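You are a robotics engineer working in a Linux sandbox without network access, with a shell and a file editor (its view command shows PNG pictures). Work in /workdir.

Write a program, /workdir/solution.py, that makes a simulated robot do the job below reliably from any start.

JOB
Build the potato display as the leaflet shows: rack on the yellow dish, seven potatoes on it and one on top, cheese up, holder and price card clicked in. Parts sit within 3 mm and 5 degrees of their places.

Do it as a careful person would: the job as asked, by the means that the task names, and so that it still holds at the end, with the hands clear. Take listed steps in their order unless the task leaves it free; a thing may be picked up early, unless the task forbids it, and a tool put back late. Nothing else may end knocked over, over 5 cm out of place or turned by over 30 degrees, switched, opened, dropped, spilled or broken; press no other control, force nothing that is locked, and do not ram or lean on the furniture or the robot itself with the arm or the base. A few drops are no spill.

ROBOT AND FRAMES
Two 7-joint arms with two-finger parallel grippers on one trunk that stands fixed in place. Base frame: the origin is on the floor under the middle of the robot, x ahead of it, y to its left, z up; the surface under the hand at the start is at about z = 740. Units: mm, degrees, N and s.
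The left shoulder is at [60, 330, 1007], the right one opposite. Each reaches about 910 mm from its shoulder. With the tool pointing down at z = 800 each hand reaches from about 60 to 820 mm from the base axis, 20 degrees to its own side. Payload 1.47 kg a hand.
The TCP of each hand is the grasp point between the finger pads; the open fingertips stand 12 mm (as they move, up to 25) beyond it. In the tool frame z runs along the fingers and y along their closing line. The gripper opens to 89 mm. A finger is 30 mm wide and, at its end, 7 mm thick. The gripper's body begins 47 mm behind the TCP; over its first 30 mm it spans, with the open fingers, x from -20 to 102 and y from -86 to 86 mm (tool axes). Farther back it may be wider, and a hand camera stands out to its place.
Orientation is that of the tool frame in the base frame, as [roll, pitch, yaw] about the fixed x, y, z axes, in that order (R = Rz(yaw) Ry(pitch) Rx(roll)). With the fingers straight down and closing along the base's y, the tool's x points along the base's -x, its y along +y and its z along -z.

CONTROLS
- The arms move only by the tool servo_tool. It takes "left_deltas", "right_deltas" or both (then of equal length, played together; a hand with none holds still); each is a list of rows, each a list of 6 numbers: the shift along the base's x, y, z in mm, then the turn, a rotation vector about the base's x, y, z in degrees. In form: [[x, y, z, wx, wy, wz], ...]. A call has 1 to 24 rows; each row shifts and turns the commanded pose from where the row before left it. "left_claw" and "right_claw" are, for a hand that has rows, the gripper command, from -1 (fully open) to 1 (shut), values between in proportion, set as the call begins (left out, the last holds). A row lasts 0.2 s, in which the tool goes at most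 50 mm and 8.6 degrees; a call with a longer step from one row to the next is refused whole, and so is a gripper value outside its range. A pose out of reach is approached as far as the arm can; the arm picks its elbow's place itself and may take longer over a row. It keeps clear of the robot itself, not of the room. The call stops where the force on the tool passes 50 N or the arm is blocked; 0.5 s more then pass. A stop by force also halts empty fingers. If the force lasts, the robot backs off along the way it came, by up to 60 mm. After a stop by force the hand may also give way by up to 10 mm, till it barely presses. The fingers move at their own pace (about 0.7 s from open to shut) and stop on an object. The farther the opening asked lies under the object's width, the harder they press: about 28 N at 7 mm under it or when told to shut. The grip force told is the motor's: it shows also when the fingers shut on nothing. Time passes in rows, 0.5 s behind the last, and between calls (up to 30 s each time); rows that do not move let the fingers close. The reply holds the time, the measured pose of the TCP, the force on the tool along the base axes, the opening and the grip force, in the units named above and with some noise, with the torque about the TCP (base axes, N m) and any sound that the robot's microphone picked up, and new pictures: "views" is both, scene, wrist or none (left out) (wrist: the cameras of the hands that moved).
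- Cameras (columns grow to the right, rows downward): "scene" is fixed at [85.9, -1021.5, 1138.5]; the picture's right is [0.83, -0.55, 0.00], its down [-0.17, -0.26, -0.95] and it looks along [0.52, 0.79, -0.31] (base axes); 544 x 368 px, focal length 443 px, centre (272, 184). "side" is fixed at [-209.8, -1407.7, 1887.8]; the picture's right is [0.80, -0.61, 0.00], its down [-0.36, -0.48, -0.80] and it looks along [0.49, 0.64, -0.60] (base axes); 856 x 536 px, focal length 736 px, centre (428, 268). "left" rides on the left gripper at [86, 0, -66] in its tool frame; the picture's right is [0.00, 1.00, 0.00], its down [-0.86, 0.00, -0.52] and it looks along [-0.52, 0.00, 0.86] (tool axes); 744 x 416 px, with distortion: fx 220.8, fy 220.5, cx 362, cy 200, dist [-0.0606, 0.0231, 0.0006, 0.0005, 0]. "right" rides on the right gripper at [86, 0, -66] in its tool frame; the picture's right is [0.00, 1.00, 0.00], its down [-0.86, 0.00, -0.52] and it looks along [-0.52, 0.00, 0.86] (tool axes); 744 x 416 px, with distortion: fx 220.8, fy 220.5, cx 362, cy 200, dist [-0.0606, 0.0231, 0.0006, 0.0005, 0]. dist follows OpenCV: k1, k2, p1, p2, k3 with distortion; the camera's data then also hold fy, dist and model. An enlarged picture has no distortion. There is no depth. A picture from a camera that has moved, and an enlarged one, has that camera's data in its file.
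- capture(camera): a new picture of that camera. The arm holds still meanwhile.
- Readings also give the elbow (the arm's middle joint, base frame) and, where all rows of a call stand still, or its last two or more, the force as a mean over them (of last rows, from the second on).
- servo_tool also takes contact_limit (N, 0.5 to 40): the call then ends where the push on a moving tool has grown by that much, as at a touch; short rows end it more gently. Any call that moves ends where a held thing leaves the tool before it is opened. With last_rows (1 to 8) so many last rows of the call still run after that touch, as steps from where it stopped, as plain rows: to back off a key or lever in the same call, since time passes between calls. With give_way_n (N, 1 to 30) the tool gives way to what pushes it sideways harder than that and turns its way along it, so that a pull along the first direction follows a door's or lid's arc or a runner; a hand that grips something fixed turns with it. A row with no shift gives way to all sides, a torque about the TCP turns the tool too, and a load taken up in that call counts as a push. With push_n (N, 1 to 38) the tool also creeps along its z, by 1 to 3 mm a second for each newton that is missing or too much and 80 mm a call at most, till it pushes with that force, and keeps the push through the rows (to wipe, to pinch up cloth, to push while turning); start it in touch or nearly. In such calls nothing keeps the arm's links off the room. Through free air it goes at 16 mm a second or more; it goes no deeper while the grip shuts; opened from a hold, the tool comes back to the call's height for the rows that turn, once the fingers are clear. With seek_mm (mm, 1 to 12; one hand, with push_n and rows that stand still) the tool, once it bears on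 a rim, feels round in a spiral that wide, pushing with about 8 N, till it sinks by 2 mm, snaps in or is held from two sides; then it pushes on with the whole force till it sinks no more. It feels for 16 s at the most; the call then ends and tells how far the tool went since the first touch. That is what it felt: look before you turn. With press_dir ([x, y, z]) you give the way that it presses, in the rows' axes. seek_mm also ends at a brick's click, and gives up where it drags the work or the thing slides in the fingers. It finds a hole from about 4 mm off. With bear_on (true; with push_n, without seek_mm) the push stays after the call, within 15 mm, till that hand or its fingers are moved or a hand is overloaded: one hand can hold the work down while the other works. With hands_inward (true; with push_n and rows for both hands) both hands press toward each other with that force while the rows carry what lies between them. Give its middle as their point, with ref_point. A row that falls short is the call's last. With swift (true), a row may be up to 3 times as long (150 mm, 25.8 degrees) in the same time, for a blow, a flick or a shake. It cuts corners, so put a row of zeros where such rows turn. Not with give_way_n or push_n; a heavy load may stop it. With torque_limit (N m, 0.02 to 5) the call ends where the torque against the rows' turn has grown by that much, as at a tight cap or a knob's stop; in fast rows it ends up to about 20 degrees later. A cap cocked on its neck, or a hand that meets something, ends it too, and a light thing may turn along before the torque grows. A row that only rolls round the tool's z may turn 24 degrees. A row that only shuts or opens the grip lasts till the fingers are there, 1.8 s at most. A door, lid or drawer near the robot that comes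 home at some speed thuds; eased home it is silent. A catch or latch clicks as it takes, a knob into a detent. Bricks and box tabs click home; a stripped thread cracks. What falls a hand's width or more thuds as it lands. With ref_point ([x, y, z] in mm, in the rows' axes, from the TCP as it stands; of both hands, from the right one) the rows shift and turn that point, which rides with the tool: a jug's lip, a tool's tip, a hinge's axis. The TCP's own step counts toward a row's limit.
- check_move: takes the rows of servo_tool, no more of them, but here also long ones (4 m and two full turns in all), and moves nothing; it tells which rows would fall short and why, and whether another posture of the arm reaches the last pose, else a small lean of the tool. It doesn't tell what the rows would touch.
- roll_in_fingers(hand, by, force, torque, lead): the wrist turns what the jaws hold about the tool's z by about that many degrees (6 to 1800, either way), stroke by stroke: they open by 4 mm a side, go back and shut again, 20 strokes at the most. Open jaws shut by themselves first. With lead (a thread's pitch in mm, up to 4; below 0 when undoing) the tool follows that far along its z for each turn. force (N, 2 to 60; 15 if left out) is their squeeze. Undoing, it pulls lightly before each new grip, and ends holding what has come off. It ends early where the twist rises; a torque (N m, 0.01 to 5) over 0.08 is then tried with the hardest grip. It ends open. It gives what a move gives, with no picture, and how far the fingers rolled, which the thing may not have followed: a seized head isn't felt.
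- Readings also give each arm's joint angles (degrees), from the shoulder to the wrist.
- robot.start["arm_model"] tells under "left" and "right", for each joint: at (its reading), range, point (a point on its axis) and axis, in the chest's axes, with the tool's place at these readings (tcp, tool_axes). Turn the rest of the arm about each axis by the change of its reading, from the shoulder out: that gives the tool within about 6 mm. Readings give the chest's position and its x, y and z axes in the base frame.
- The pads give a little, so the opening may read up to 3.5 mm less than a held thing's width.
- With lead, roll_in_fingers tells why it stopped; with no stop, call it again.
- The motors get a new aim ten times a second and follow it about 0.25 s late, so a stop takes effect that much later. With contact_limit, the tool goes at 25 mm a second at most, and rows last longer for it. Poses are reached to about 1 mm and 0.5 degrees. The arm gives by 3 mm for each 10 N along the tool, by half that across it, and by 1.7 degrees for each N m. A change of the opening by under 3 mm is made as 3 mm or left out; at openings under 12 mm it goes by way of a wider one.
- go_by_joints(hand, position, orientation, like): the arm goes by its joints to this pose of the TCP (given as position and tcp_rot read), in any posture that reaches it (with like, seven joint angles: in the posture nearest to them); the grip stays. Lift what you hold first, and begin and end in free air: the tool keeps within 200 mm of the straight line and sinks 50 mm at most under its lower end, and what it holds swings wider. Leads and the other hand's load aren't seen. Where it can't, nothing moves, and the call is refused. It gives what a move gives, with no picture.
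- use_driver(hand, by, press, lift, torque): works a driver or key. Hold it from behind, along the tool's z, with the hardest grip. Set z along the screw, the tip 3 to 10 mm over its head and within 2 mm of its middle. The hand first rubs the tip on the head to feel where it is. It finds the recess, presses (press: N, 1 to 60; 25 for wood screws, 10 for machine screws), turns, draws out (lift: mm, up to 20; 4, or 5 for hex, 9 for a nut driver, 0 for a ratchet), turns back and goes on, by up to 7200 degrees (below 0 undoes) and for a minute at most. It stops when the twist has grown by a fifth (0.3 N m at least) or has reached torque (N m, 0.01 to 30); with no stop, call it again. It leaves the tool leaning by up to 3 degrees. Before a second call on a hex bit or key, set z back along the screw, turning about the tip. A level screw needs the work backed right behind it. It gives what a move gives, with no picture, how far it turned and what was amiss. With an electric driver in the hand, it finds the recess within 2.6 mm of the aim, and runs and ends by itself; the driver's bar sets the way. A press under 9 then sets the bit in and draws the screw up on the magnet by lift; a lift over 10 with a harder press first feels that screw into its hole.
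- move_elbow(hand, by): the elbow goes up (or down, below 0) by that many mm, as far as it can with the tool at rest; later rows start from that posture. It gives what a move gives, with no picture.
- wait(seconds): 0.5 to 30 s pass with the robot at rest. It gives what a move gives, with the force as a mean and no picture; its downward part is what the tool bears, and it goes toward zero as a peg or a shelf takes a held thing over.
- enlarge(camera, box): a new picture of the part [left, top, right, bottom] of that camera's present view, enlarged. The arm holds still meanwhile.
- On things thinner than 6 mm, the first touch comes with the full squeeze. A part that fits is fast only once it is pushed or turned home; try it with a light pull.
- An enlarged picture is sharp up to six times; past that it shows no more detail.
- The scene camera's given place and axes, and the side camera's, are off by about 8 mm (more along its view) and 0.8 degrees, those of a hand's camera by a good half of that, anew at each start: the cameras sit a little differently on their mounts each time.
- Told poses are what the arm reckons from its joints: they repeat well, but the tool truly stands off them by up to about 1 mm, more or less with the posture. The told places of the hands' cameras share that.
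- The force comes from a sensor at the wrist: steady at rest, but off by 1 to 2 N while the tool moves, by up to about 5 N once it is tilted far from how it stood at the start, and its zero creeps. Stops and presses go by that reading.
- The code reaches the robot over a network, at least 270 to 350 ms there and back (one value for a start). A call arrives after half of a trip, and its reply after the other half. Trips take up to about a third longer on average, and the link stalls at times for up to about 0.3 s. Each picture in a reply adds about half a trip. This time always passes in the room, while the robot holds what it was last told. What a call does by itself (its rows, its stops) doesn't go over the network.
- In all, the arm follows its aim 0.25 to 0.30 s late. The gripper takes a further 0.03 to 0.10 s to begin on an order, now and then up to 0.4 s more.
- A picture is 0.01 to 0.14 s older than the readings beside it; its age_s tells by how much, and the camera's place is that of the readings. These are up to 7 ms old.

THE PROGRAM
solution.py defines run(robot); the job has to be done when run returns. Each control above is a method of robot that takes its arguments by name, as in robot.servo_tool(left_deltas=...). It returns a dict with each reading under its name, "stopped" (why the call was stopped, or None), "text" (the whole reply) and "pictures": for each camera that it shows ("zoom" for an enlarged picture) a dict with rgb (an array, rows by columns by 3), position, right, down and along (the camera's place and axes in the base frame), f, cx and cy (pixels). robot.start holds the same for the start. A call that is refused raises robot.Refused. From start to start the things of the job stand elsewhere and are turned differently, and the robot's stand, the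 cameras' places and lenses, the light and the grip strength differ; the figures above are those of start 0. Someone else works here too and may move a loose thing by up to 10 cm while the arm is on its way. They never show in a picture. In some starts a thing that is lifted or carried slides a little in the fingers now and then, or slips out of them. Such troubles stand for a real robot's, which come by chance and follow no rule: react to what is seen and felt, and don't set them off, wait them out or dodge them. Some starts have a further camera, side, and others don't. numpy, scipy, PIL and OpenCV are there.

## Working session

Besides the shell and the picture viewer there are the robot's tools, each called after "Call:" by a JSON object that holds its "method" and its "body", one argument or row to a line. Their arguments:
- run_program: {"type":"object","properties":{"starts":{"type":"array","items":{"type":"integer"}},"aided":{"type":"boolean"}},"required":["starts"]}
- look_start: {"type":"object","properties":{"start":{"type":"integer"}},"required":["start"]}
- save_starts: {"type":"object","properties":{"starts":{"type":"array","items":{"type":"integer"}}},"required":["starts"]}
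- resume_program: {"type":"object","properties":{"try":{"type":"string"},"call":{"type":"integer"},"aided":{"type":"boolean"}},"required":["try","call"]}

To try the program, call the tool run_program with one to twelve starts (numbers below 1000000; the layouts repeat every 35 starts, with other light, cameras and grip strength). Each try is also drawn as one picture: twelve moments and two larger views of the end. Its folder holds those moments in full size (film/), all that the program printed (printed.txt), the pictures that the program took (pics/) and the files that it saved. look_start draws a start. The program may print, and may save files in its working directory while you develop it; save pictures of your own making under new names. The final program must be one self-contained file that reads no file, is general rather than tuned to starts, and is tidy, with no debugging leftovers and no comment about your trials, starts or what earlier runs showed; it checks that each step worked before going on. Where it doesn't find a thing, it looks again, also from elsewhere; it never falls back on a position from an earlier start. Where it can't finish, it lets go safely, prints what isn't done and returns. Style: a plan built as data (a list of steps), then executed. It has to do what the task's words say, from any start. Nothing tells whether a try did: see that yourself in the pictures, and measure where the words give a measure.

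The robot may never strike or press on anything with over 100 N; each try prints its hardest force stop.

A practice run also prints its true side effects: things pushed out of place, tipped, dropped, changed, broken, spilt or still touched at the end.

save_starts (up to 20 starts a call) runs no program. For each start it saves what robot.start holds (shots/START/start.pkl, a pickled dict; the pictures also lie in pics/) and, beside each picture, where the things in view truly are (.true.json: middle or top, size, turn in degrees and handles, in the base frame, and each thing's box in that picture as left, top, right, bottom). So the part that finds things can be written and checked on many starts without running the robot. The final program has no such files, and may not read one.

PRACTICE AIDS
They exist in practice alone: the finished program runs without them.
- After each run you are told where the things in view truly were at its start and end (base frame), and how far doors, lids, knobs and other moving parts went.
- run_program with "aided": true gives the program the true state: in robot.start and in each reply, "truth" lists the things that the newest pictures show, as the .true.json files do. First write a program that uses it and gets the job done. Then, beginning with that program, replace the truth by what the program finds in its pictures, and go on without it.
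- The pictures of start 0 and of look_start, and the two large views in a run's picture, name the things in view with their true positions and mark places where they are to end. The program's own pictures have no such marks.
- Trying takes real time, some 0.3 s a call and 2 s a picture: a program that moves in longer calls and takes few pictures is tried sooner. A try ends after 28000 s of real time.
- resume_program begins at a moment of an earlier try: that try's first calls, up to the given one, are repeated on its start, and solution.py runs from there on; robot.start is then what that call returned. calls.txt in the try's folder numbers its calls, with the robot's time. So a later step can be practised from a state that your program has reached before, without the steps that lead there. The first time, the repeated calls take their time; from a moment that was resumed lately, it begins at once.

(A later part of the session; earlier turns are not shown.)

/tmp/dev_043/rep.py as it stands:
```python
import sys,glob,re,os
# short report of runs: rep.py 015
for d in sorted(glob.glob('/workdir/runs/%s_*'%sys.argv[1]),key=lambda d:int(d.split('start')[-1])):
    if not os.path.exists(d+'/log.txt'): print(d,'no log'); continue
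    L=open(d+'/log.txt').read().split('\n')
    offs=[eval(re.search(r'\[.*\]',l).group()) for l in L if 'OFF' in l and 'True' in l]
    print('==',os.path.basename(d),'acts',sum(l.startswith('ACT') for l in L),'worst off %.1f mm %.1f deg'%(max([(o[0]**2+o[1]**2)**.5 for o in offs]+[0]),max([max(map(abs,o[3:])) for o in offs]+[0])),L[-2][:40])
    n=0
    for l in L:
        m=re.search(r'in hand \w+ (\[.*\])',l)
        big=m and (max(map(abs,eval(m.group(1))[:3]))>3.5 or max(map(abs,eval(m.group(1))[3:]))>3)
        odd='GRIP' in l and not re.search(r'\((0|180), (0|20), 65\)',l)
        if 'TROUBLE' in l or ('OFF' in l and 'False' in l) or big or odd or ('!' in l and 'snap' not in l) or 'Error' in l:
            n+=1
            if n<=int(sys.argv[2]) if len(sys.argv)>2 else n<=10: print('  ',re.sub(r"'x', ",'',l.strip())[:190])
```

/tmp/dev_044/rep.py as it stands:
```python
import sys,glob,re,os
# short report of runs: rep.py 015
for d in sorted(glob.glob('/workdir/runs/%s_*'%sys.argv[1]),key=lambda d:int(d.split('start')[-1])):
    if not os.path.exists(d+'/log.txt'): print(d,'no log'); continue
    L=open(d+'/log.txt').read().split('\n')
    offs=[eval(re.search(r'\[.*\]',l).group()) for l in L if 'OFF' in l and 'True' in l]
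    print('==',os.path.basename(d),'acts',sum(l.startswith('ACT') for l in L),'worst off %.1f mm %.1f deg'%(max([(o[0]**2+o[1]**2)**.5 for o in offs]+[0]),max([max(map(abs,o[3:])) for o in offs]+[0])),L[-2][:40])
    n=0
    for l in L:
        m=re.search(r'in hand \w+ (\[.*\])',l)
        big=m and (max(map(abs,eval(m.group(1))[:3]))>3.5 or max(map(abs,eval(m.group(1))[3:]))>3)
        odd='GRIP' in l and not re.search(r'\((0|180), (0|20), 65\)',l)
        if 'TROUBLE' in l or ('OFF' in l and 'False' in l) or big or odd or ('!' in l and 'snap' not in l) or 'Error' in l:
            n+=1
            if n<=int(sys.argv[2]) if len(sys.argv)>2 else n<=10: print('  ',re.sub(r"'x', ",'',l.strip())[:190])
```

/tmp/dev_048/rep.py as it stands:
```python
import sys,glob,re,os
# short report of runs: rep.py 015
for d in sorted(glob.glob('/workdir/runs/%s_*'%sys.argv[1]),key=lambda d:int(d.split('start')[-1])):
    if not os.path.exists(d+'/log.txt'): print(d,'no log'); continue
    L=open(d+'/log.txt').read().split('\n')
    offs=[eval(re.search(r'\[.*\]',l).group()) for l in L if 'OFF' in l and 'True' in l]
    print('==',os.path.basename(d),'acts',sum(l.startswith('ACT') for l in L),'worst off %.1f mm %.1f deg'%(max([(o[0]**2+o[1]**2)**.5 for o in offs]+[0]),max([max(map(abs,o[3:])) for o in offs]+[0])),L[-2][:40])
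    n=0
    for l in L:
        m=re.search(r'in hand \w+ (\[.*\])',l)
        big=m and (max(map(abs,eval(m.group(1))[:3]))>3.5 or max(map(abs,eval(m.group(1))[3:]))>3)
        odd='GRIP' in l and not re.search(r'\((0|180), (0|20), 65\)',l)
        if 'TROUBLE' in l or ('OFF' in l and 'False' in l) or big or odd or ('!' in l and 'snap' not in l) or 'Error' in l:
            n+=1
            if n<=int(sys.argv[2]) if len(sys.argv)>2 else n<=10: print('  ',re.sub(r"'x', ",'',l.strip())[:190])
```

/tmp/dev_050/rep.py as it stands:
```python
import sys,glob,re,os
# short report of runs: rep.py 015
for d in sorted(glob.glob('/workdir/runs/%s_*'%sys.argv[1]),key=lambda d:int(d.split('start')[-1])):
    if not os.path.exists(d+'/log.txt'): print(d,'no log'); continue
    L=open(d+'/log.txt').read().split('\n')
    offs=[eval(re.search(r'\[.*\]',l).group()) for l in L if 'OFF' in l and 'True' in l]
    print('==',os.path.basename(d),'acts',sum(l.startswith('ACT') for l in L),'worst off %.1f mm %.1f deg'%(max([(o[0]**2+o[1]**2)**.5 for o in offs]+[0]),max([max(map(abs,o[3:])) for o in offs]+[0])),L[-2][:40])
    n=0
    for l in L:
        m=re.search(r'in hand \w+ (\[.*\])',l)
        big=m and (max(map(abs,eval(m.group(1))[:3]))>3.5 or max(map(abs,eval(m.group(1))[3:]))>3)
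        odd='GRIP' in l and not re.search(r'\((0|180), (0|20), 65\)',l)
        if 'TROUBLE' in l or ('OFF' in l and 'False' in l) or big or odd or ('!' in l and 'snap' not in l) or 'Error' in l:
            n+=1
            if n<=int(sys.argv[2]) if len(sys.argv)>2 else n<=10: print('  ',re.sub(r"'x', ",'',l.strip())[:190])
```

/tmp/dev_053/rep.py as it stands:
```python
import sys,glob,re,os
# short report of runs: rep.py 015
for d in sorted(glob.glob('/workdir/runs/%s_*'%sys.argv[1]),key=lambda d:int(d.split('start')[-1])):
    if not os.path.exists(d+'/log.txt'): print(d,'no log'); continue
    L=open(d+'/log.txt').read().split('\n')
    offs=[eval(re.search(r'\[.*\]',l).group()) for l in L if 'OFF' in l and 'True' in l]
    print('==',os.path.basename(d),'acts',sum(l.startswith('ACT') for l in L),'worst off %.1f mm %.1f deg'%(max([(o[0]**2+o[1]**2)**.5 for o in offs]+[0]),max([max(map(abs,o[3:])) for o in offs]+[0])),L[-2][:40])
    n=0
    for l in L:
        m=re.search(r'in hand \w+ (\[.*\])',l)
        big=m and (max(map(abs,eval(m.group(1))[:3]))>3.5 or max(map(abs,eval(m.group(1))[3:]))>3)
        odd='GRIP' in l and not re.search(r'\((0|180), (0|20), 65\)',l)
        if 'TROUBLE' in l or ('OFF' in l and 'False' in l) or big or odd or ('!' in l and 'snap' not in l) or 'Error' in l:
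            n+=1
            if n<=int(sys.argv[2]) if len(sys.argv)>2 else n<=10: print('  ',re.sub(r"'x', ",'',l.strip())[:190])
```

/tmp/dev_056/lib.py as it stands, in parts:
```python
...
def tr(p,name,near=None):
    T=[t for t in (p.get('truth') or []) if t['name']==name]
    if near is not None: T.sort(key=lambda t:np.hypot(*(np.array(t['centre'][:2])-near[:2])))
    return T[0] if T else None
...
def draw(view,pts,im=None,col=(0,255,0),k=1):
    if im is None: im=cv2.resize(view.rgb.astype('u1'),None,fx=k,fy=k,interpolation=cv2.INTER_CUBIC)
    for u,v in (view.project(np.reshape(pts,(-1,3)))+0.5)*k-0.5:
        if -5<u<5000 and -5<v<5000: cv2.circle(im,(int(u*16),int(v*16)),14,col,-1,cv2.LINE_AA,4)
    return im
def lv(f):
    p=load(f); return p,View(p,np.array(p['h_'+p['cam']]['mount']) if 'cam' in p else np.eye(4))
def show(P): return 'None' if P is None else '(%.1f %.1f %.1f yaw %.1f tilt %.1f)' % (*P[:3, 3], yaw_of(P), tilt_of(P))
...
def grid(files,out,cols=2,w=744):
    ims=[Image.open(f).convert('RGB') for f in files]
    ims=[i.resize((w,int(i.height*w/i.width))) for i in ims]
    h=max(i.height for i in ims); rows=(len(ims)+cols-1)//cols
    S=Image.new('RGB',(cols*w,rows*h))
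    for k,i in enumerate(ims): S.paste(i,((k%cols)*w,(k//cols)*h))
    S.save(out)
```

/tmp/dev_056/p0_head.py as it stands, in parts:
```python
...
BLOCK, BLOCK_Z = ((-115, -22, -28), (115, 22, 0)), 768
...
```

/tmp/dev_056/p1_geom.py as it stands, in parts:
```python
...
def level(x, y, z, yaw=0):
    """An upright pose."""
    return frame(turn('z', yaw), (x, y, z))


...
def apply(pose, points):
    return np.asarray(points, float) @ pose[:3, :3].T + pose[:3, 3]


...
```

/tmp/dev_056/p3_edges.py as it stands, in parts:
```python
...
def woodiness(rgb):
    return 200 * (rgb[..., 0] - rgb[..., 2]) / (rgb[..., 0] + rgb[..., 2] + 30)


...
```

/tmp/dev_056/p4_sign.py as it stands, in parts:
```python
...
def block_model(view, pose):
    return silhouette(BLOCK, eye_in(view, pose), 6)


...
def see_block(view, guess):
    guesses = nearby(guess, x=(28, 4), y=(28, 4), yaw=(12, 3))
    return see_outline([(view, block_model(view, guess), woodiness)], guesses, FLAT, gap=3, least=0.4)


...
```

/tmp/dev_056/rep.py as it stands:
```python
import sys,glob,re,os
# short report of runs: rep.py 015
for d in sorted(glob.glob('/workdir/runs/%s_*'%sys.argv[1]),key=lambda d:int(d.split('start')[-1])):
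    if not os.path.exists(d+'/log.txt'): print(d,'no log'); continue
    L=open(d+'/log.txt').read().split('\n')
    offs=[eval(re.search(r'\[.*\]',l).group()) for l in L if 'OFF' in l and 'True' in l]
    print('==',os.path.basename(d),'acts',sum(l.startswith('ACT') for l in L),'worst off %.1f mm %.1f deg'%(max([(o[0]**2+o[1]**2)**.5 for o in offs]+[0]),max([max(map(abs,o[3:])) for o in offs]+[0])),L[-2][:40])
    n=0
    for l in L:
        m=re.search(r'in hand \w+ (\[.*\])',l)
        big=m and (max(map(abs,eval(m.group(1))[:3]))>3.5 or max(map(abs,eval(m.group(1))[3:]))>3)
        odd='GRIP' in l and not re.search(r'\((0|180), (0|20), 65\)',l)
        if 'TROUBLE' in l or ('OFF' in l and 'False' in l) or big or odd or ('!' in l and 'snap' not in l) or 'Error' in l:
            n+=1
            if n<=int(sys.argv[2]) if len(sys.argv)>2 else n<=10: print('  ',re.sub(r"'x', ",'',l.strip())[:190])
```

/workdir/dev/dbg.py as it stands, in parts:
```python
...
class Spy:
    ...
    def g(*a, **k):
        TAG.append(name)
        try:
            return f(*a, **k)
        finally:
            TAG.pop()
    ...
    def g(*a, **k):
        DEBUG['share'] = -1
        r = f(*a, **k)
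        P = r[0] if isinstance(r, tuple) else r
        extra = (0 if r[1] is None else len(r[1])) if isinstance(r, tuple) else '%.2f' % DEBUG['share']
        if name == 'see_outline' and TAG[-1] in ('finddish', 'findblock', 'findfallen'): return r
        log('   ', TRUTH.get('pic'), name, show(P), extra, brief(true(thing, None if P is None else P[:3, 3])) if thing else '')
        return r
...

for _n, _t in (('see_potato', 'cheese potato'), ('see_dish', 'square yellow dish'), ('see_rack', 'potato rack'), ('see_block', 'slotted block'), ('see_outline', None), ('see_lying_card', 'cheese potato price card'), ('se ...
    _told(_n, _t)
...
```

```bash
cd /workdir/dev; grep -n 'see_dish' ../runs/057_start245/log.txt | cut -c1-150 | head -60; echo; sed -n '/DONE right camera/,$p' ../runs/057_start254/log.txt | cut -c1-180 | head -30; echo; grep -n 'see_dish\|dish' ../runs/057_start247/log.txt | grep -v see_rack | cut -c1-150 | awk 'NR<12 || NR>30'
```

```text
21:    017_finddish_rz see_dish (575.0 -187.2 811.2 yaw -93.4 tilt 0.0) 1.00 T(575 -186 776 yaw -93 tilt 0)
22:    018_finddish_rz see_dish (575.3 -187.1 811.5 yaw -93.3 tilt 0.0) 1.00 T(575 -186 776 yaw -93 tilt 0)
31:    024_finddish_rz see_dish (574.9 -187.3 811.5 yaw -93.3 tilt 0.0) 0.88 T(575 -186 776 yaw -93 tilt 0)
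40:    028_finddish_rz see_dish (575.1 -187.4 811.5 yaw -93.3 tilt 0.0) 0.88 T(575 -186 776 yaw -93 tilt 0)
57:    038_finddish_rz see_dish (575.0 -187.2 811.3 yaw -93.4 tilt 0.0) 0.83 T(575 -186 776 yaw -93 tilt 0)
69:    045_finddish_rz see_dish (575.0 -187.1 811.2 yaw -93.4 tilt 0.0) 0.86 T(575 -186 776 yaw -93 tilt 0)
81:    052_finddish_rz see_dish (575.1 -187.1 811.4 yaw -93.4 tilt 0.0) 0.83 T(575 -186 776 yaw -93 tilt 0)
96:    062_finddish_rz see_dish (574.7 -187.4 811.5 yaw -93.4 tilt 0.0) 0.86 T(575 -186 776 yaw -93 tilt 0)
111:    072_finddish_rz see_dish (574.9 -187.3 811.6 yaw -93.4 tilt 0.0) 0.85 T(575 -186 776 yaw -93 tilt 0)
126:    082_finddish_rz see_dish (574.8 -187.3 811.3 yaw -93.3 tilt 0.0) 0.89 T(575 -186 776 yaw -93 tilt 0)
142:    092_finddish_rz see_dish None 0.33 T(575 -186 776 yaw -93 tilt 0)
143:    094_finddish_rz see_dish None 0.17 T(575 -186 776 yaw -93 tilt 0)
144:    095_finddish_rz see_dish None 0.17 T(575 -186 776 yaw -93 tilt 0)
145:    097_finddish_rz see_dish None 0.16 T(575 -186 776 yaw -93 tilt 0)
146:    098_finddish_rz see_dish None 0.14 T(575 -186 776 yaw -93 tilt 0)
147:    100_finddish_rz see_dish None 0.19 T(575 -186 776 yaw -93 tilt 0)
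148:    101_finddish_rz see_dish None 0.20 T(575 -186 776 yaw -93 tilt 0)
149:    103_finddish_rz see_dish None 0.20 T(575 -186 776 yaw -93 tilt 0)
151:    104_finddish_rz see_dish None 0.30 T(575 -186 776 yaw -93 tilt 0)
152:    106_finddish_rz see_dish None 0.15 T(575 -186 776 yaw -93 tilt 0)
153:    107_finddish_rz see_dish None 0.15 T(575 -186 776 yaw -93 tilt 0)
154:    109_finddish_rz see_dish None 0.14 T(575 -186 776 yaw -93 tilt 0)
155:    110_finddish_rz see_dish None 0.14 T(575 -186 776 yaw -93 tilt 0)
156:    112_finddish_rz see_dish None 0.18 T(575 -186 776 yaw -93 tilt 0)
157:    113_finddish_rz see_dish None 0.24 T(575 -186 776 yaw -93 tilt 0)
158:    115_finddish_rz see_dish None 0.18 T(575 -186 776 yaw -93 tilt 0)
160:    116_finddish_rz see_dish None 0.32 T(575 -186 776 yaw -93 tilt 0)
161:    118_finddish_rz see_dish None 0.23 T(575 -186 776 yaw -93 tilt 0)
162:    119_finddish_rz see_dish None 0.15 T(575 -186 776 yaw -93 tilt 0)
163:    121_finddish_rz see_dish None 0.13 T(575 -186 776 yaw -93 tilt 0)
164:    122_finddish_rz see_dish None 0.15 T(575 -186 776 yaw -93 tilt 0)
165:    124_finddish_rz see_dish None 0.18 T(575 -186 776 yaw -93 tilt 0)
166:    125_finddish_rz see_dish None 0.23 T(575 -186 776 yaw -93 tilt 0)
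167:    127_finddish_rz see_dish None 0.19 T(575 -186 776 yaw -93 tilt 0)
169:    128_finddish_rz see_dish None 0.36 T(575 -186 776 yaw -93 tilt 0)
170:    130_finddish_rz see_dish None 0.14 T(575 -186 776 yaw -93 tilt 0)
171:    131_finddish_rz see_dish None 0.15 T(575 -186 776 yaw -93 tilt 0)
172:    133_finddish_rz see_dish None 0.13 T(575 -186 776 yaw -93 tilt 0)
173:    134_finddish_rz see_dish None 0.12 T(575 -186 776 yaw -93 tilt 0)
174:    136_finddish_rz see_dish None 0.19 T(575 -186 776 yaw -93 tilt 0)
175:    137_finddish_rz see_dish None 0.15 T(575 -186 776 yaw -93 tilt 0)
176:    139_finddish_rz see_dish None 0.16 T(575 -186 776 yaw -93 tilt 0)
178:    140_finddish_rz see_dish None 0.34 T(575 -186 776 yaw -93 tilt 0)
179:    142_finddish_rz see_dish None 0.15 T(575 -186 776 yaw -93 tilt 0)
180:    143_finddish_rz see_dish None 0.14 T(575 -186 776 yaw -93 tilt 0)
181:    145_finddish_rz see_dish None 0.17 T(575 -186 776 yaw -93 tilt 0)
182:    146_finddish_rz see_dish None 0.12 T(575 -186 776 yaw -93 tilt 0)
183:    148_finddish_rz see_dish None 0.19 T(575 -186 776 yaw -93 tilt 0)
184:    149_finddish_rz see_dish None 0.20 T(575 -186 776 yaw -93 tilt 0)
185:    151_finddish_rz see_dish None 0.18 T(575 -186 776 yaw -93 tilt 0)
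187:    152_finddish_rz see_dish None 0.30 T(575 -186 776 yaw -93 tilt 0)
188:    154_finddish_rz see_dish None 0.14 T(575 -186 776 yaw -93 tilt 0)
189:    155_finddish_rz see_dish None 0.16 T(575 -186 776 yaw -93 tilt 0)
190:    157_finddish_rz see_dish None 0.15 T(575 -186 776 yaw -93 tilt 0)
191:    158_finddish_rz see_dish None 0.15 T(575 -186 776 yaw -93 tilt 0)
192:    160_finddish_rz see_dish None 0.18 T(575 -186 776 yaw -93 tilt 0)
193:    161_finddish_rz see_dish None 0.16 T(575 -186 776 yaw -93 tilt 0)
194:    163_finddish_rz see_dish None 0.18 T(575 -186 776 yaw -93 tilt 0)

DONE right camera calibrated #61 92s
    017_finddish_rz see_dish (634.8 -116.2 809.0 yaw -90.7 tilt 0.0) 1.00 T(635 -116 776 yaw -91 tilt 0)
DONE dish within reach #68 105s
ACT rack on the dish #68 105s R [1, 15, 26, 90, -12, 67, 29] [182, -305, 1277]
    019_findlooserack_rz see_rack (499.0 -452.7 760.0 yaw 3.4 tilt 0.0) 0.64 T(498 -452 765 yaw -87 tilt 0)
    020_setrack_rw see_rack None 0.39 T(498 -452 765 yaw -87 tilt 0)
  TROUBLE #78 ['x', 'setrack'] the rack is not where it was
ACT rack on the dish #86 129s R [-26, 9, -2, 112, 0, 60, -32] [145, -374, 1289]
    022_findlooserack_rz see_rack (498.8 -452.9 760.0 yaw 3.4 tilt 0.0) 0.62 T(498 -452 765 yaw -87 tilt 0)
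    023_setrack_rw see_rack None 0.38 T(498 -452 765 yaw -87 tilt 0)
  TROUBLE #96 ['x', 'setrack'] the rack is not where it was
ACT rack on the dish #104 154s R [-29, 9, 1, 112, 0, 59, -31] [144, -376, 1289]
    025_findlooserack_rz see_rack (498.9 -453.0 760.0 yaw 3.4 tilt 0.0) 0.65 T(498 -452 765 yaw -87 tilt 0)
    026_setrack_rw see_rack None 0.38 T(498 -452 765 yaw -87 tilt 0)
  TROUBLE #114 ['x', 'setrack'] the rack is not where it was
ACT rack on the dish #122 178s R [-28, 9, 0, 112, 0, 60, -32] [145, -376, 1289]
    028_findlooserack_rz see_rack (499.0 -453.1 760.0 yaw 3.4 tilt 0.0) 0.65 T(498 -452 765 yaw -87 tilt 0)
    029_setrack_rw see_rack None 0.38 T(498 -452 765 yaw -87 tilt 0)
  TROUBLE #132 ['x', 'setrack'] the rack is not where it was
ACT rack on the dish #140 202s R [-31, 9, 3, 112, 0, 60, -32] [143, -377, 1289]
    031_findlooserack_rz see_rack (499.1 -452.7 760.0 yaw 3.4 tilt 0.0) 0.62 T(498 -452 765 yaw -87 tilt 0)
    032_setrack_rw see_rack (499.6 -448.4 760.0 yaw -86.5 tilt 0.0) 0.47 T(498 -452 765 yaw -87 tilt 0)
  TROUBLE #150 ['x', 'setrack'] the rack is not where it was
ACT rack on the dish #158 227s R [-19, -5, 18, 128, 2, 57, -6] [86, -322, 1303]
    034_findlooserack_rz see_rack (498.9 -452.8 760.0 yaw 3.4 tilt 0.0) 0.65 T(498 -452 765 yaw -87 tilt 0)
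    035_setrack_rw see_rack (499.9 -448.5 760.0 yaw -86.6 tilt 0.0) 0.45 T(498 -452 765 yaw -87 tilt 0)
  TROUBLE #168 ['x', 'setrack'] the rack is not where it was
DONE block back in its place #184 259s
DONE dish back in its place #184 259s
ACT hands clear #184 259s R [-18, -7, 17, 125, 2, 62, -6] [77, -320, 1304]

21:    017_finddish_rz see_dish (713.1 -305.6 811.4 yaw -94.7 tilt 0.0) 1.00 T(714 -306 776 yaw -95 tilt 0)
22:    018_finddish_rz see_dish (713.1 -305.4 811.4 yaw -94.7 tilt 0.0) 1.00 T(714 -306 776 yaw -95 tilt 0)
23:ACT dish within reach #71 110s R [-8, 5, 11, 108, -3, 48, 5] [137, -330, 1295]
24:    019_finddish_rz see_dish (624.2 -297.5 811.7 yaw -94.6 tilt 0.0) 1.00 T(625 -298 776 yaw -95 tilt 0)
25:DONE dish within reach #80 129s
26:ACT rack on the dish #80 129s R [-6, 2, 10, 105, -1, 63, 5] [124, -328, 1298]
33:    025_finddish_rz see_dish (624.9 -294.8 811.6 yaw -95.1 tilt 0.0) 0.82 T(626 -295 776 yaw -95 tilt 0)
36:ACT rack on the dish #118 187s R [0, 2, 4, 105, -1, 63, 4] [122, -327, 1298]
42:    029_finddish_rz see_dish (625.2 -294.8 811.7 yaw -95.1 tilt 0.0) 0.88 T(626 -295 776 yaw -95 tilt 0)
45:DONE rack on the dish #150 228s
59:    039_finddish_rz see_dish (624.9 -294.9 811.7 yaw -95.1 tilt 0.0) 0.87 T(626 -295 776 yaw -95 tilt 0)
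```

```bash
cd /workdir/dev; cat p4_rack.py
```

```text
# ---------------------------------------------------------------- seeing the dish and the rack

def dish_model():
    angle = np.radians(np.arange(0, 360, 3.0))
    radius = DISH_HALF / (np.abs(np.cos(angle)) ** SQUARENESS + np.abs(np.sin(angle)) ** SQUARENESS) ** (1 / SQUARENESS)
    return outline(loop(np.c_[radius * np.cos(angle), radius * np.sin(angle), 0 * angle]), 50)


def rack_model():
    """The middle of each piece of wire between two crossings, the frame's straight parts included."""
    wires, cells = (np.arange(20) - 9.5) * PITCH, (np.arange(19) - 9) * PITCH
    pieces = [(a, b) for a in wires for b in cells if abs(a) + abs(b) < 18 * PITCH]
    return np.array([(a, b, 0.8 * (abs(a) < 110), 0, 1, 0) for a, b in pieces]
                    + [(b, a, -0.8 * (abs(a) < 110), 1, 0, 0) for a, b in pieces])


DISH, RACK = dish_model(), rack_model()
RACK_REAR = RACK[(RACK[:, 1] > 75) & (np.abs(RACK[:, 0]) > 28)]


def beyond_rim(dish, points):
    """About how far outside the dish's rim each point lies."""
    local = np.abs(apply(inv(dish), points)[..., :2])
    return (local ** SQUARENESS).sum(-1) ** (1 / SQUARENESS) - DISH_HALF


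def spot_dish(view):
    """Rough poses of large white things in a wide picture, likeliest first."""
    radius = np.hypot(*stencil_axes(200, 8))
    score = stand_out(table_map(view, whiteness(view.rgb), RIM_Z, 8), radius < 125, (radius > 160) & (radius < 200))
    return [level(*table_point(row, column, 8), RIM_Z, -90) for value, row, column in peaks(score, 3, 20) if value > 15]


def see_dish(view, guess):
    """The pose of the dish's rim near a guess, its y axis pointing away from the robot, or None."""
    guesses = nearby(guess, x=(24, 8), y=(24, 8), yaw=(40, 10))
    pose = see_outline([(view, DISH, whiteness)], guesses, ('x', 'y', 'z', 'yaw'), gap=4, least=0.45)
    if pose is None or abs(pose[2, 3] - RIM_Z) > 6:
        return None
    return level(*pose[:3, 3], yaw_of(guess) + wrap(yaw_of(pose) - yaw_of(guess), 90))


def dish_still_at(view, dish):
    """Whether the stretch of rim that shows beside a rack held over it lies where it did."""
    eye = eye_in(view, dish)
    arc = DISH[(DISH[:, 0] * np.sign(eye[0]) > 127) & (DISH[:, 1] * np.sign(eye[1]) > -40), :3]
    inside, outside = (view.sample(whiteness(view.rgb), apply(dish, arc[:, None] * parts[:, None]))
                       for parts in (np.linspace(0.96, 0.995, 8), np.linspace(1.035, 1.1, 8)))
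    return np.mean(inside.max(1) > 1.08 * outside.max(1)) > 0.6


def wiriness(view, point):
    """High on thin grey things; NaN on and beside black and coloured things."""
    scale = view.scale(point)
    image = cv2.GaussianBlur(view.rgb, (0, 0), max(0.6, 0.45 * scale))
    ground = cv2.medianBlur(np.clip(image, 0, 255).astype(np.uint8), max(5, int(7 * scale) | 1)).astype(np.float32)
    detail = cv2.GaussianBlur(norm(image - ground, axis=-1), (0, 0), max(0.5, 0.5 * scale))
    plain = (ground.max(-1) > 45) & (ground.min(-1) > 0.55 * ground.max(-1))
    plain = cv2.erode(plain.astype(np.uint8), np.ones((5, 5)))
    return np.where(plain, np.tanh(detail / (6 + 0.06 * ground.mean(-1))), np.nan)


def spot_rack(view, height):
    """Rough poses of wiry squares at a height, likeliest first; at the table's height white things don't count."""
    wires = table_map(view, np.nan_to_num(wiriness(view, (*TABLE_MIDDLE, height))), height, 2)
    grey = cv2.GaussianBlur(table_map(view, view.rgb.mean(-1), height, 2), (5, 5), 2)
    white = (grey > 1.25 * np.nanmedian(grey)) & (height < RIM_Z)
    wires = cv2.GaussianBlur(wires * ~white, (3, 3), 2)[::3, ::3]
    scores = []
    for yaw in range(0, 90, 6):
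        side = np.abs(stencil_axes(204, 6, yaw)).max(0)
        scores.append(np.nan_to_num(stand_out(wires, side < 118, (side > 126) & (side < 146)), nan=-1))
    return [level(*table_point(row, column, 6), height, 6 * np.argmax(scores, 0)[row, column])
            for value, row, column in peaks(np.max(scores, 0), 3, 25) if value > 0.05]


def grid_contrast(view, wires, poses, model):
    """For each pose and piece of wire, how much more wiry the picture is on it than beside it."""
    gaps = model[:, :3] + PITCH / 2 * model[:, [4, 3, 5]] * np.sign(model[:, :3])
    on, off = (view.sample(wires, np.array([apply(pose, points) for pose in poses])) for points in (model[:, :3], gaps))
    return on - off


def see_rack(view, guesses, free=AXES, count_cells=True, model=RACK):
    """The pose of the rack near one of the guesses, or None."""
    wires = wiriness(view, guesses[0][:3, 3])
    pose = guesses[np.nansum(grid_contrast(view, wires, guesses, model[::3]), 1).argmax()]
    visible = model[np.isfinite(view.sample(wires, apply(pose, model[None, :, :3]))[0])]
    if len(visible) < 30:
        return None
    pose = fit_outline([(view, visible, wire_response)], pose, (4, 3), free)[0]
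    if count_cells:
        poses = [pose @ level(x * PITCH, y * PITCH, 0) for x in (0, -1, 1) for y in (0, -1, 1)]
        contrast = grid_contrast(view, wires, poses, RACK)
        usual = np.nansum(contrast[0]) / max(1, np.isfinite(contrast[0]).sum())
        pose = poses[np.nansum(contrast - 0.5 * usual, 1).argmax()]
    pose, share = fit_outline([(view, visible, wire_response)], pose, (3, 2), free)
    return pose if share > 0.4 else None


def rack_way_round(view, pose):
    """Of the rack's four quarter turns the one that has the socket and the sharp corner where they are seen."""
    wires = np.nan_to_num(wiriness(view, pose[:3, 3]))
    grey = cv2.GaussianBlur(view.rgb.mean(-1), (0, 0), 0.7)
    corner = np.r_[line((-117.5, -117.5, 0), (-117.5, -112, 0), 5), line((-117.5, -117.5, 0), (-112, -117.5, 0), 5)]
    mouth = SOCKET + line((-4, 0, -2), (4, 0, -2), 5)
    lips = np.r_[mouth + (0, 4.3, 2), mouth + (0, -4.3, 2)]
    darkest, lightest = cv2.erode(grey, np.ones((3, 3))), cv2.dilate(grey, np.ones((3, 3)))
    turns = [pose @ level(0, 0, 0, yaw) for yaw in (0, 90, 180, 270)]

    def mean(image, points):
        values = view.sample(image, np.array([apply(turned, points) for turned in turns]))
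        return np.nan_to_num(values, nan=float(np.median(image))).mean(1)

    score = mean(wires, corner) + 1.5 * (1 - mean(darkest, mouth) / mean(lightest, lips))
    return turns[score.argmax()] if score.max() - np.sort(score)[-2] > 0.25 else None


def see_lying_rack(view, guess):
    pose = see_rack(view, nearby(guess, x=(18, 2), y=(18, 2), yaw=(6, 1.5)), free=FLAT)
    return None if pose is None else rack_way_round(view, pose)
```

```bash
cd /workdir/dev; ./py -c "
from lib import *
a='../runs/057_start245/';b='../runs/057_start254/'
grid([a+'082_finddish_rz.png',a+'092_finddish_rz.png',a+'093_finddish_rw.png',b+'019_findlooserack_rz.png',b+'020_setrack_rw.png',b+'032_setrack_rw.png'],'/tmp/g.png',2,744)
"
```

```text
(no output)
```

View /tmp/g.png

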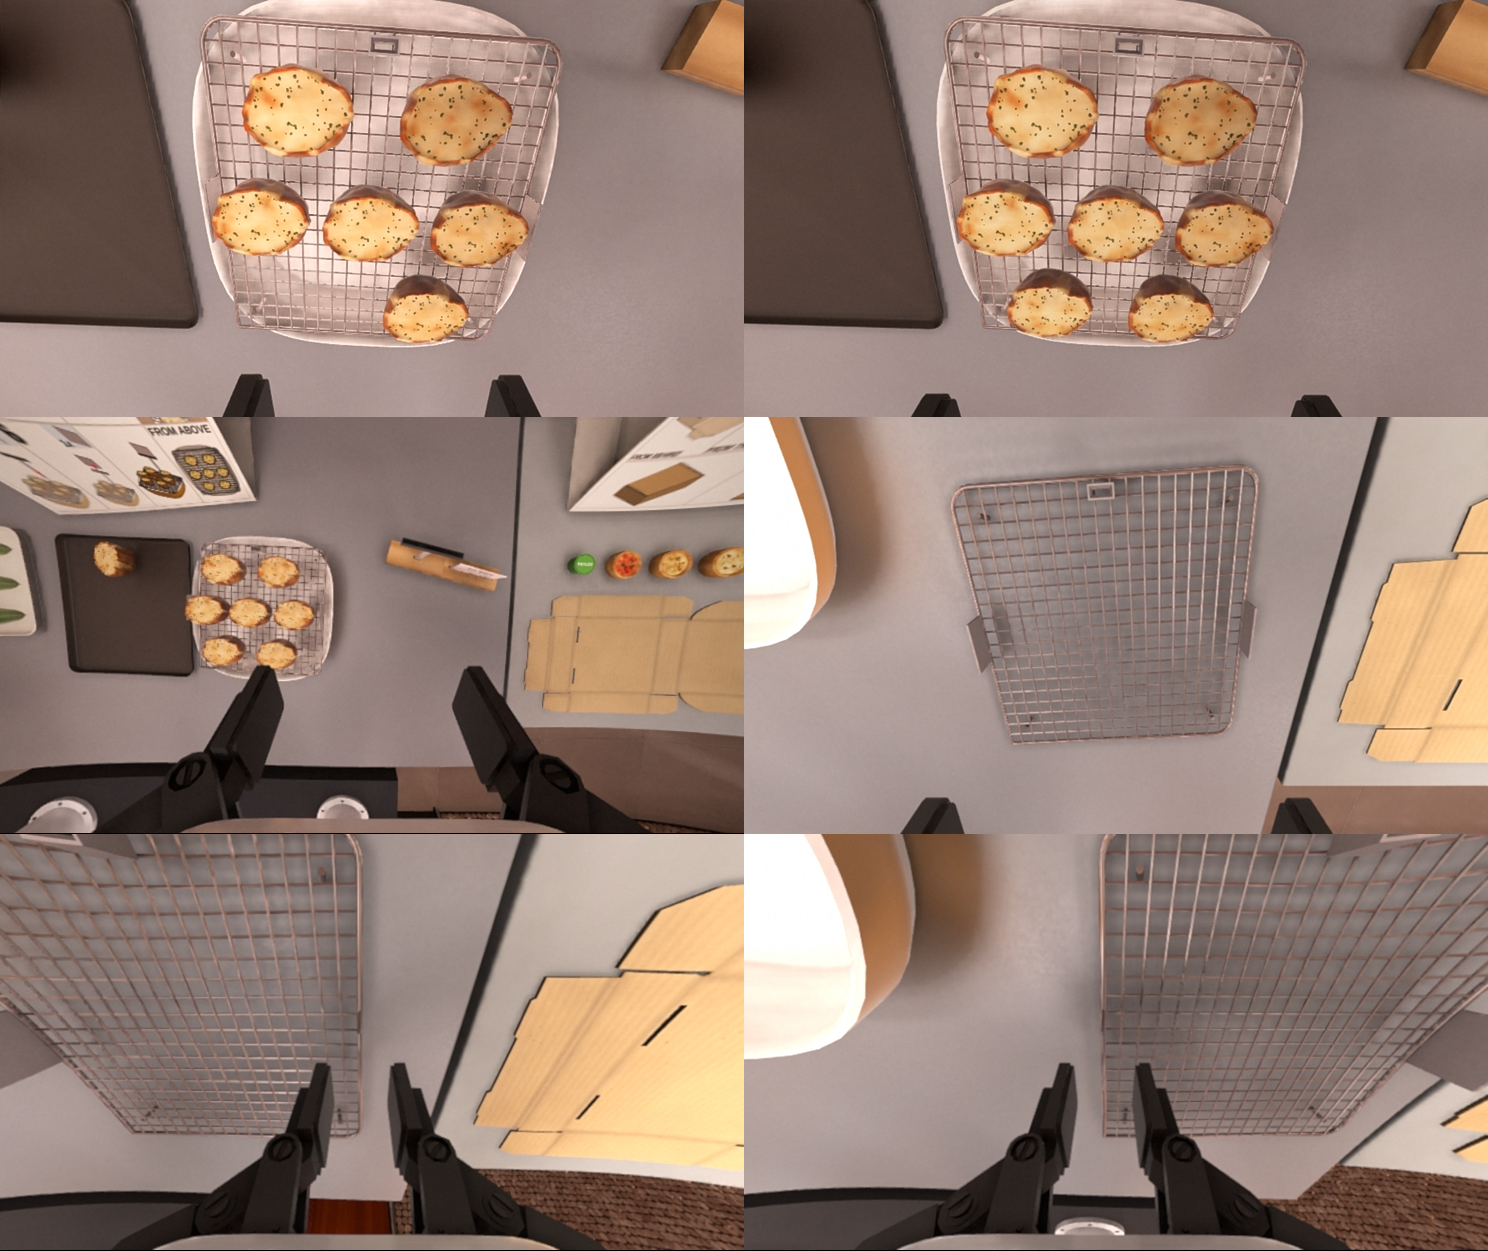

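```bash
cd /workdir/dev; cat > margins.py <<'EOF'
import re,glob,sys,collections,numpy as np
np.set_printoptions(suppress=True,linewidth=170,precision=2)
pat=sys.argv[1] if len(sys.argv)>1 else '0[45]*'
S=collections.defaultdict(list)
for log in sorted(glob.glob(f'../runs/{pat}/log.txt')):
    run=log.split('/')[2]; prev=None; k=0
    for l in open(log):
        m=re.match(r'\s+(\d+)_(\w+) (see_\w+) (None|\(.*?\)) ([-\d.]+)',l)
        if not m: continue
        k=k+1 if prev==(m[1],m[3]) else 0; prev=(m[1],m[3])
        S[(m[2],m[3],k)].append((float(m[5]),m[4]!='None',run,m[1]))
for key in sorted(S):
    A=S[key]; ok=[a for a in A if a[1]]; no=[a for a in A if not a[1]]
    if len(A)<8: continue
    print('%-22s %-16s %d'%key,'ok %4d'%len(ok),np.percentile([a[0] for a in ok],[0,2,10,50]) if ok else '','| none %d'%len(no),'in %d runs'%len({a[2] for a in no}),np.percentile([a[0] for a in no],[50,90,100]) if no else '')
EOF
python3 margins.py; python3 rep.py 057 | cut -c1-200 | grep -v "dish is not\|rack is not"
```

```text
calibrate_lz           see_potato       0 ok  531 [21. 35. 36. 39.] | none 1 in 1 runs [0. 0. 0.]
calibrate_rz           see_potato       0 ok  385 [28.  36.  36.4 38. ] | none 2 in 1 runs [0. 0. 0.]
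cardsits_lz            see_outline      0 ok   65 [0.44 0.47 0.51 0.6 ] | none 0 in 0 runs 
cardsits_lz            see_outline      1 ok   65 [0.73 0.78 0.86 1.  ] | none 0 in 0 runs 
fallenpotato_lz        see_potato       0 ok   20 [18.   18.76 23.6  32.5 ] | none 36 in 11 runs [0. 0. 0.]
fetchpotato_lz         see_potato       0 ok 1015 [17.   27.56 36.   39.  ] | none 37 in 10 runs [0. 0. 0.]
findblock_rz           see_block        0 ok  607 [0.41 0.51 0.68 0.87] | none 48 in 5 runs [0.21 0.39 0.4 ]
findblock_rz           see_outline      0 ok  224 [0.58 0.66 0.8  0.97] | none 17 in 7 runs [0.42 0.51 0.54]
findblock_rz           see_outline      1 ok    1 [1. 1. 1. 1.] | none 15 in 5 runs [0.66 0.69 0.69]
finddish_rz            see_dish         0 ok 1455 [0.68 0.81 0.84 0.88] | none 50 in 3 runs [0.17 0.3  0.36]
finddish_rz            see_rack         0 ok 1282 [0.56 0.64 0.7  0.8 ] | none 10 in 5 runs [0.07 0.09 0.19]
finddish_rz            see_rack         1 ok    1 [0.69 0.69 0.69 0.69] | none 8 in 3 runs [0.08 0.09 0.1 ]
findfallen_rz          see_lying_card   0 ok  108 [0.62 1.   1.   1.  ] | none 7 in 4 runs [-1.    0.17  0.18]
findlooserack_rz       see_rack         0 ok   80 [0.62 0.63 0.69 0.8 ] | none 0 in 0 runs 
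holdersits_rz          see_outline      0 ok   66 [1. 1. 1. 1.] | none 0 in 0 runs 
lineupcard_lz          see_outline      0 ok  176 [0.4  0.55 0.79 0.92] | none 3 in 1 runs [0.39 0.39 0.39]
lineupcard_lz          see_outline      1 ok  174 [0.51 0.54 0.68 1.  ] | none 2 in 1 runs [0.21 0.21 0.21]
lineupholder_rw        see_outline      0 ok   87 [0.51 0.62 0.65 0.73] | none 0 in 0 runs 
lineupholder_rw        see_rack         0 ok   89 [0.6  0.62 0.7  0.81] | none 41 in 9 runs [0.24 0.27 0.37]
lineupholder_rz        see_outline      0 ok  130 [0.5  0.51 0.61 0.78] | none 3 in 3 runs [0.53 0.57 0.58]
potatosits_rz          see_potato       0 ok 1014 [20. 35. 38. 39.] | none 11 in 11 runs [0. 0. 0.]
setpotato_rw           see_rack         0 ok  589 [0.59 0.68 0.75 0.86] | none 0 in 0 runs 
setpotato_rz           see_potato       0 ok  589 [30. 31. 32. 33.] | none 0 in 0 runs 
setrack_rw             see_rack         0 ok  352 [0.43 0.58 0.72 0.79] | none 5 in 2 runs [0.38 0.39 0.39]
takecard_rw            see_outline      0 ok   74 [0.47 0.49 0.58 0.68] | none 0 in 0 runs 
takeholder_rw          see_outline      0 ok  152 [0.48 0.62 0.67 0.85] | none 0 in 0 runs 
takepotato_lz          see_potato       0 ok  372 [32. 34. 34. 36.] | none 12 in 12 runs [0. 0. 0.]
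takepotato_rz          see_potato       0 ok  614 [33.   33.26 34.   36.  ] | none 12 in 12 runs [0. 0. 0.]
x_rw                   see_outline      0 ok   11 [0.88 0.88 0.88 1.  ] | none 0 in 0 runs 
x_rw                   see_table_edge   0 ok   11 [0.88 0.88 0.88 1.  ] | none 0 in 0 runs 
== 057_start245 acts 15 worst off 1.3 mm 0.4 deg real 520 s
   OFF racksits [-0.1, 1.2, 0.0, -0.2, -0.3, -0.1] False
== 057_start246 acts 19 worst off 1.3 mm 0.6 deg real 549 s
   OFF racksits [0.2, 1.1, 0.2, 0.0, -0.5, -0.4] False
   TROUBLE #347 ['setpotato', 'fetchpotato', 'takepotato'] the potato is not where it was
   in hand potato [0.9, 0.4, -1.4, -2.8, 1.7, -4.3]
== 057_start247 acts 20 worst off 1.0 mm 0.6 deg real 490 s
   OFF racksits [3.0, -0.5, 0.1, -0.1, -0.2, 0.6] False
== 057_start248 acts 18 worst off 1.7 mm 0.4 deg real 469 s
   TROUBLE #220 ['setpotato', 'fetchpotato', 'takepotato'] the potato is not where it was
== 057_start249 acts 20 worst off 1.2 mm 0.7 deg real 495 s
   OFF racksits [1.0, -0.2, 0.4, -0.1, -0.4, 0.6] False
   OFF racksits [-1.3, 1.1, 0.3, -0.1, -0.4, -0.2] False
   TROUBLE #286 ['setpotato', 'fetchpotato', 'takepotato'] the potato is not where it was
== 057_start250 acts 19 worst off 1.5 mm 2.1 deg real 500 s
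   OFF racksits [-1.6, 0.3, 0.1, 0.3, 0.0, 0.2] False
   in hand holder [-0.6, -5.4, -9.8, -3.4, 0.6, 0.3]
== 057_start251 acts 18 worst off 1.1 mm 0.4 deg real 488 s
   OFF racksits [-1.3, 0.1, 0.2, -0.1, -0.2, -0.1] False
   in hand potato [1.5, -0.1, -0.5, -2.8, 1.2, -3.4]
== 057_start252 acts 20 worst off 1.2 mm 0.7 deg real 542 s
   OFF racksits [-0.7, 1.3, 0.3, 0.0, -0.3, -0.2] False
   in hand potato [1.2, 0.5, -1.3, -4.3, 2.3, -5.3]
   TROUBLE #383 ['setpotato', 'fetchpotato', 'takepotato'] the potato is not where it was
   ! #635 moveaside 913s l [578.5, 128.7, 860.3] [0.2, 0.7, -0.3] 38.9 [4, 15, 18, 124, -28, 25, 44] stopped in row 6 (left hand): the held thing left the tool; the commanded pose is now the me
   TROUBLE #635 ['setpotato', 'fetchpotato', 'moveaside'] the left hand was stopped
   GRIP (632.3 139.7 781.6 yaw 170.1 tilt 39.1) left (0, -10, 86)
   in hand holder [-0.3, 4.2, -6.3, 3.0, 0.2, -0.1]
== 057_start253 acts 18 worst off 1.0 mm 0.5 deg real 423 s
   TROUBLE #266 ['setpotato', 'fetchpotato', 'takepotato'] the potato is not where it was
   in hand holder [0.2, 4.0, 0.4, 1.9, 0.3, -0.4]
== 057_start254 acts 10 worst off 0.0 mm 0.0 deg real 107 s
== 057_start255 acts 18 worst off 1.2 mm 0.6 deg real 487 s
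   OFF racksits [-1.0, 1.2, 0.2, -0.1, -0.2, 0.3] False
== 057_start256 acts 19 worst off 1.1 mm 0.5 deg real 536 s
   OFF racksits [-0.3, 1.0, 0.5, -0.0, -0.2, 0.5] False
   OFF racksits [-1.9, 0.3, 0.3, -0.0, -0.2, -0.1] False
```

```bash
cd /workdir/dev; for k in 'lineupholder_rw see_rack None' 'findblock_rz see_block None' 'findblock_rz see_outline None' 'lineupholder_rz see_outline None' 'finddish_rz see_dish None' 'finddish_rz see_rack None' 'setrack_rw see_rack None' 'potatosits_rz see_potato None' 'fetchpotato_lz see_potato None'; do echo "## $k"; grep -c "$k" ../runs/0[45]*/log.txt | grep -v ':0' | sed 's#../runs/##; s#/log.txt##' | tr '\n' ' '; echo; done; grep -h 'lineupholder_rz see_outline None' ../runs/0[45]*/log.txt; grep 'see_block (' ../runs/0[45]*/log.txt | awk '{ if ($11<0.6) print }' | cut -c9-140
```

```text
## lineupholder_rw see_rack None
046_start192:6 046_start210:4 046_start211:3 046_start212:5 046_start213:6 046_start214:5 046_start215:1 046_start216:5 046_start218:6 
## findblock_rz see_block None
046_start192:2 046_start213:1 046_start215:16 046_start216:3 046_start217:26 
## findblock_rz see_outline None
040_start53:2 041_start53:10 042_start70:14 044_start186:1 046_start211:1 055_start145:2 055_start55:2 
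## lineupholder_rz see_outline None
046_start211:1 046_start212:1 046_start214:1 
## finddish_rz see_dish None
046_start210:1 046_start215:1 057_start245:48 
## finddish_rz see_rack None
043_start179:1 046_start210:4 046_start211:1 046_start215:10 046_start216:2 
## setrack_rw see_rack None
057_start250:1 057_start254:4 
## potatosits_rz see_potato None
043_start176:1 044_start185:1 044_start186:1 044_start187:1 044_start188:1 044_start190:1 049_start222:1 049_start226:1 053_start58:1 053_start59:1 055_start141:1 
## fetchpotato_lz see_potato None
043_start176:2 044_start185:7 044_start186:2 044_start188:1 049_start219:3 049_start222:3 053_start58:9 055_start127:1 055_start128:3 055_start141:6 
    145_lineupholder_rz see_outline None 0.34 
    130_lineupholder_rz see_outline None 0.53 
    129_lineupholder_rz see_outline None 0.58 
046_start192/log.txt:    144_findblock_rz see_block (652.0 -500.8 768.0 yaw -90.5 tilt 0.0) 0.46 T(652 -500 754 yaw -91 tilt 0)
046_start192/log.txt:    145_findblock_rz see_block (655.9 -502.1 768.0 yaw -89.0 tilt 0.0) 0.53 T(656 -501 754 yaw -89 tilt 0)
046_start192/log.txt:    146_findblock_rz see_block (656.0 -502.0 768.0 yaw -89.1 tilt 0.0) 0.49 T(656 -501 754 yaw -89 tilt 0)
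046_start192/log.txt:    150_findblock_rz see_block (655.8 -502.0 768.0 yaw -89.0 tilt 0.0) 0.59 T(656 -501 754 yaw -89 tilt 0)
046_start210/log.txt:    145_findblock_rz see_block (682.4 -557.6 768.0 yaw -114.2 tilt 0.0) 0.41 T(683 -558 754 yaw -114 tilt 0)
046_start210/log.txt:    146_findblock_rz see_block (682.8 -557.5 768.0 yaw -114.2 tilt 0.0) 0.58 T(683 -558 754 yaw -114 tilt 0)
046_start210/log.txt:    149_findblock_rz see_block (683.4 -558.0 768.0 yaw -114.6 tilt 0.0) 0.58 T(684 -558 754 yaw -114 tilt 0)
046_start210/log.txt:    150_findblock_rz see_block (683.5 -558.0 768.0 yaw -114.6 tilt 0.0) 0.59 T(684 -558 754 yaw -114 tilt 0)
046_start211/log.txt:    148_findblock_rz see_block (728.5 -456.5 768.0 yaw -105.2 tilt 0.0) 0.46 T(730 -445 754 yaw -105 tilt 0)
046_start211/log.txt:    149_findblock_rz see_block (731.3 -446.8 768.0 yaw -105.2 tilt 0.0) 0.57 T(730 -446 754 yaw -105 tilt 0)
046_start215/log.txt:    136_findblock_rz see_block (705.7 -480.9 768.0 yaw -106.6 tilt 0.0) 0.44 T(705 -481 754 yaw -107 tilt 0)
046_start215/log.txt:    155_findblock_rz see_block (705.3 -480.3 768.0 yaw -106.6 tilt 0.0) 0.44 T(705 -480 754 yaw -107 tilt 0)
046_start215/log.txt:    161_findblock_rz see_block (705.8 -480.2 768.0 yaw -106.6 tilt 0.0) 0.44 T(705 -480 754 yaw -107 tilt 0)
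046_start215/log.txt:    162_findblock_rz see_block (705.8 -480.1 768.0 yaw -106.4 tilt 0.0) 0.45 T(705 -480 754 yaw -107 tilt 0)
046_start215/log.txt:    163_findblock_rz see_block (705.3 -480.0 768.0 yaw -106.4 tilt 0.0) 0.51 T(705 -480 754 yaw -107 tilt 0)
046_start215/log.txt:    164_findblock_rz see_block (705.2 -480.0 768.0 yaw -106.4 tilt 0.0) 0.46 T(705 -480 754 yaw -107 tilt 0)
046_start216/log.txt:    150_findblock_rz see_block (810.8 -455.5 768.0 yaw -128.9 tilt 0.0) 0.59 T(810 -454 754 yaw -129 tilt 0)
046_start217/log.txt:    163_findblock_rz see_block (871.0 -275.7 768.0 yaw -106.1 tilt 0.0) 0.47 T(845 -367 754 yaw -106 tilt 0)
046_start217/log.txt:    190_findblock_rz see_block (868.1 -350.9 768.0 yaw -104.5 tilt 0.0) 0.43 T(843 -450 754 yaw -104 tilt 0)
046_start218/log.txt:    131_findblock_rz see_block (725.4 -531.1 768.0 yaw -114.5 tilt 0.0) 0.51 T(726 -532 754 yaw -114 tilt 0)
046_start218/log.txt:    135_findblock_rz see_block (729.0 -532.8 768.0 yaw -114.3 tilt 0.0) 0.55 T(729 -533 754 yaw -114 tilt 0)
046_start218/log.txt:    137_findblock_rz see_block (729.0 -531.8 768.0 yaw -114.1 tilt 0.0) 0.59 T(729 -533 754 yaw -114 tilt 0)
057_start250/log.txt:    033_findblock_rz see_block (830.6 -471.6 768.0 yaw -65.4 tilt 0.0) 0.55 T(827 -472 754 yaw -65 tilt 0)
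057_start250/log.txt:    035_findblock_rz see_block (707.1 -474.1 768.0 yaw -108.2 tilt 0.0) 0.58 T(705 -477 754 yaw -108 tilt 0)
057_start250/log.txt:    119_findblock_rz see_block (707.0 -478.0 768.0 yaw -108.0 tilt 0.0) 0.57 T(705 -477 754 yaw -108 tilt 0)
057_start250/log.txt:    121_findblock_rz see_block (708.3 -473.8 768.0 yaw -108.2 tilt 0.0) 0.52 T(705 -477 754 yaw -108 tilt 0)
057_start250/log.txt:    133_findblock_rz see_block (709.5 -472.3 768.0 yaw -108.1 tilt 0.0) 0.56 T(706 -476 754 yaw -108 tilt 0)
057_start250/log.txt:    134_findblock_rz see_block (831.8 -470.2 768.0 yaw -66.1 tilt 0.0) 0.56 T(828 -470 754 yaw -66 tilt 0)
057_start255/log.txt:    129_findblock_rz see_block (833.0 -454.2 768.0 yaw -109.1 tilt 0.0) 0.59 T(833 -454 754 yaw -109 tilt 0)
```

```bash
cd /workdir/dev; cat > /tmp/k1.py <<'EOF'
from lib import *
ims=[]
for f in ('057_start250/033','057_start250/121','046_start215/136','046_start218/131'):
    f=glob.glob(f'../runs/{f}_*.json')[0]
    p,v=lv(f); t=tr(p,'slotted block'); g=level(*t['centre'][:2],BLOCK_Z,t['yaw'])
    b=see_block(v,g); print(show(b),t['centre'])
    im=draw(v,apply(b if b is not None else g,block_model(v,g)[:,:3]))
    ims.append(np.hstack([im,np.repeat(np.clip(woodiness(v.rgb)*2.5,0,255).astype('u1')[...,None],3,2)]))
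Image.fromarray(np.vstack(ims)).save('/tmp/g.png')
EOF
./py /tmp/k1.py
```

```text
(830.6 -471.6 768.0 yaw -65.4 tilt 0.0) [827.0, -472.0, 754.0]
(708.3 -473.8 768.0 yaw -108.2 tilt 0.0) [705.0, -477.0, 754.0]
(705.7 -480.9 768.0 yaw -106.6 tilt 0.0) [705.0, -481.0, 754.0]
(725.4 -531.1 768.0 yaw -114.5 tilt 0.0) [726.0, -532.0, 754.0]
```

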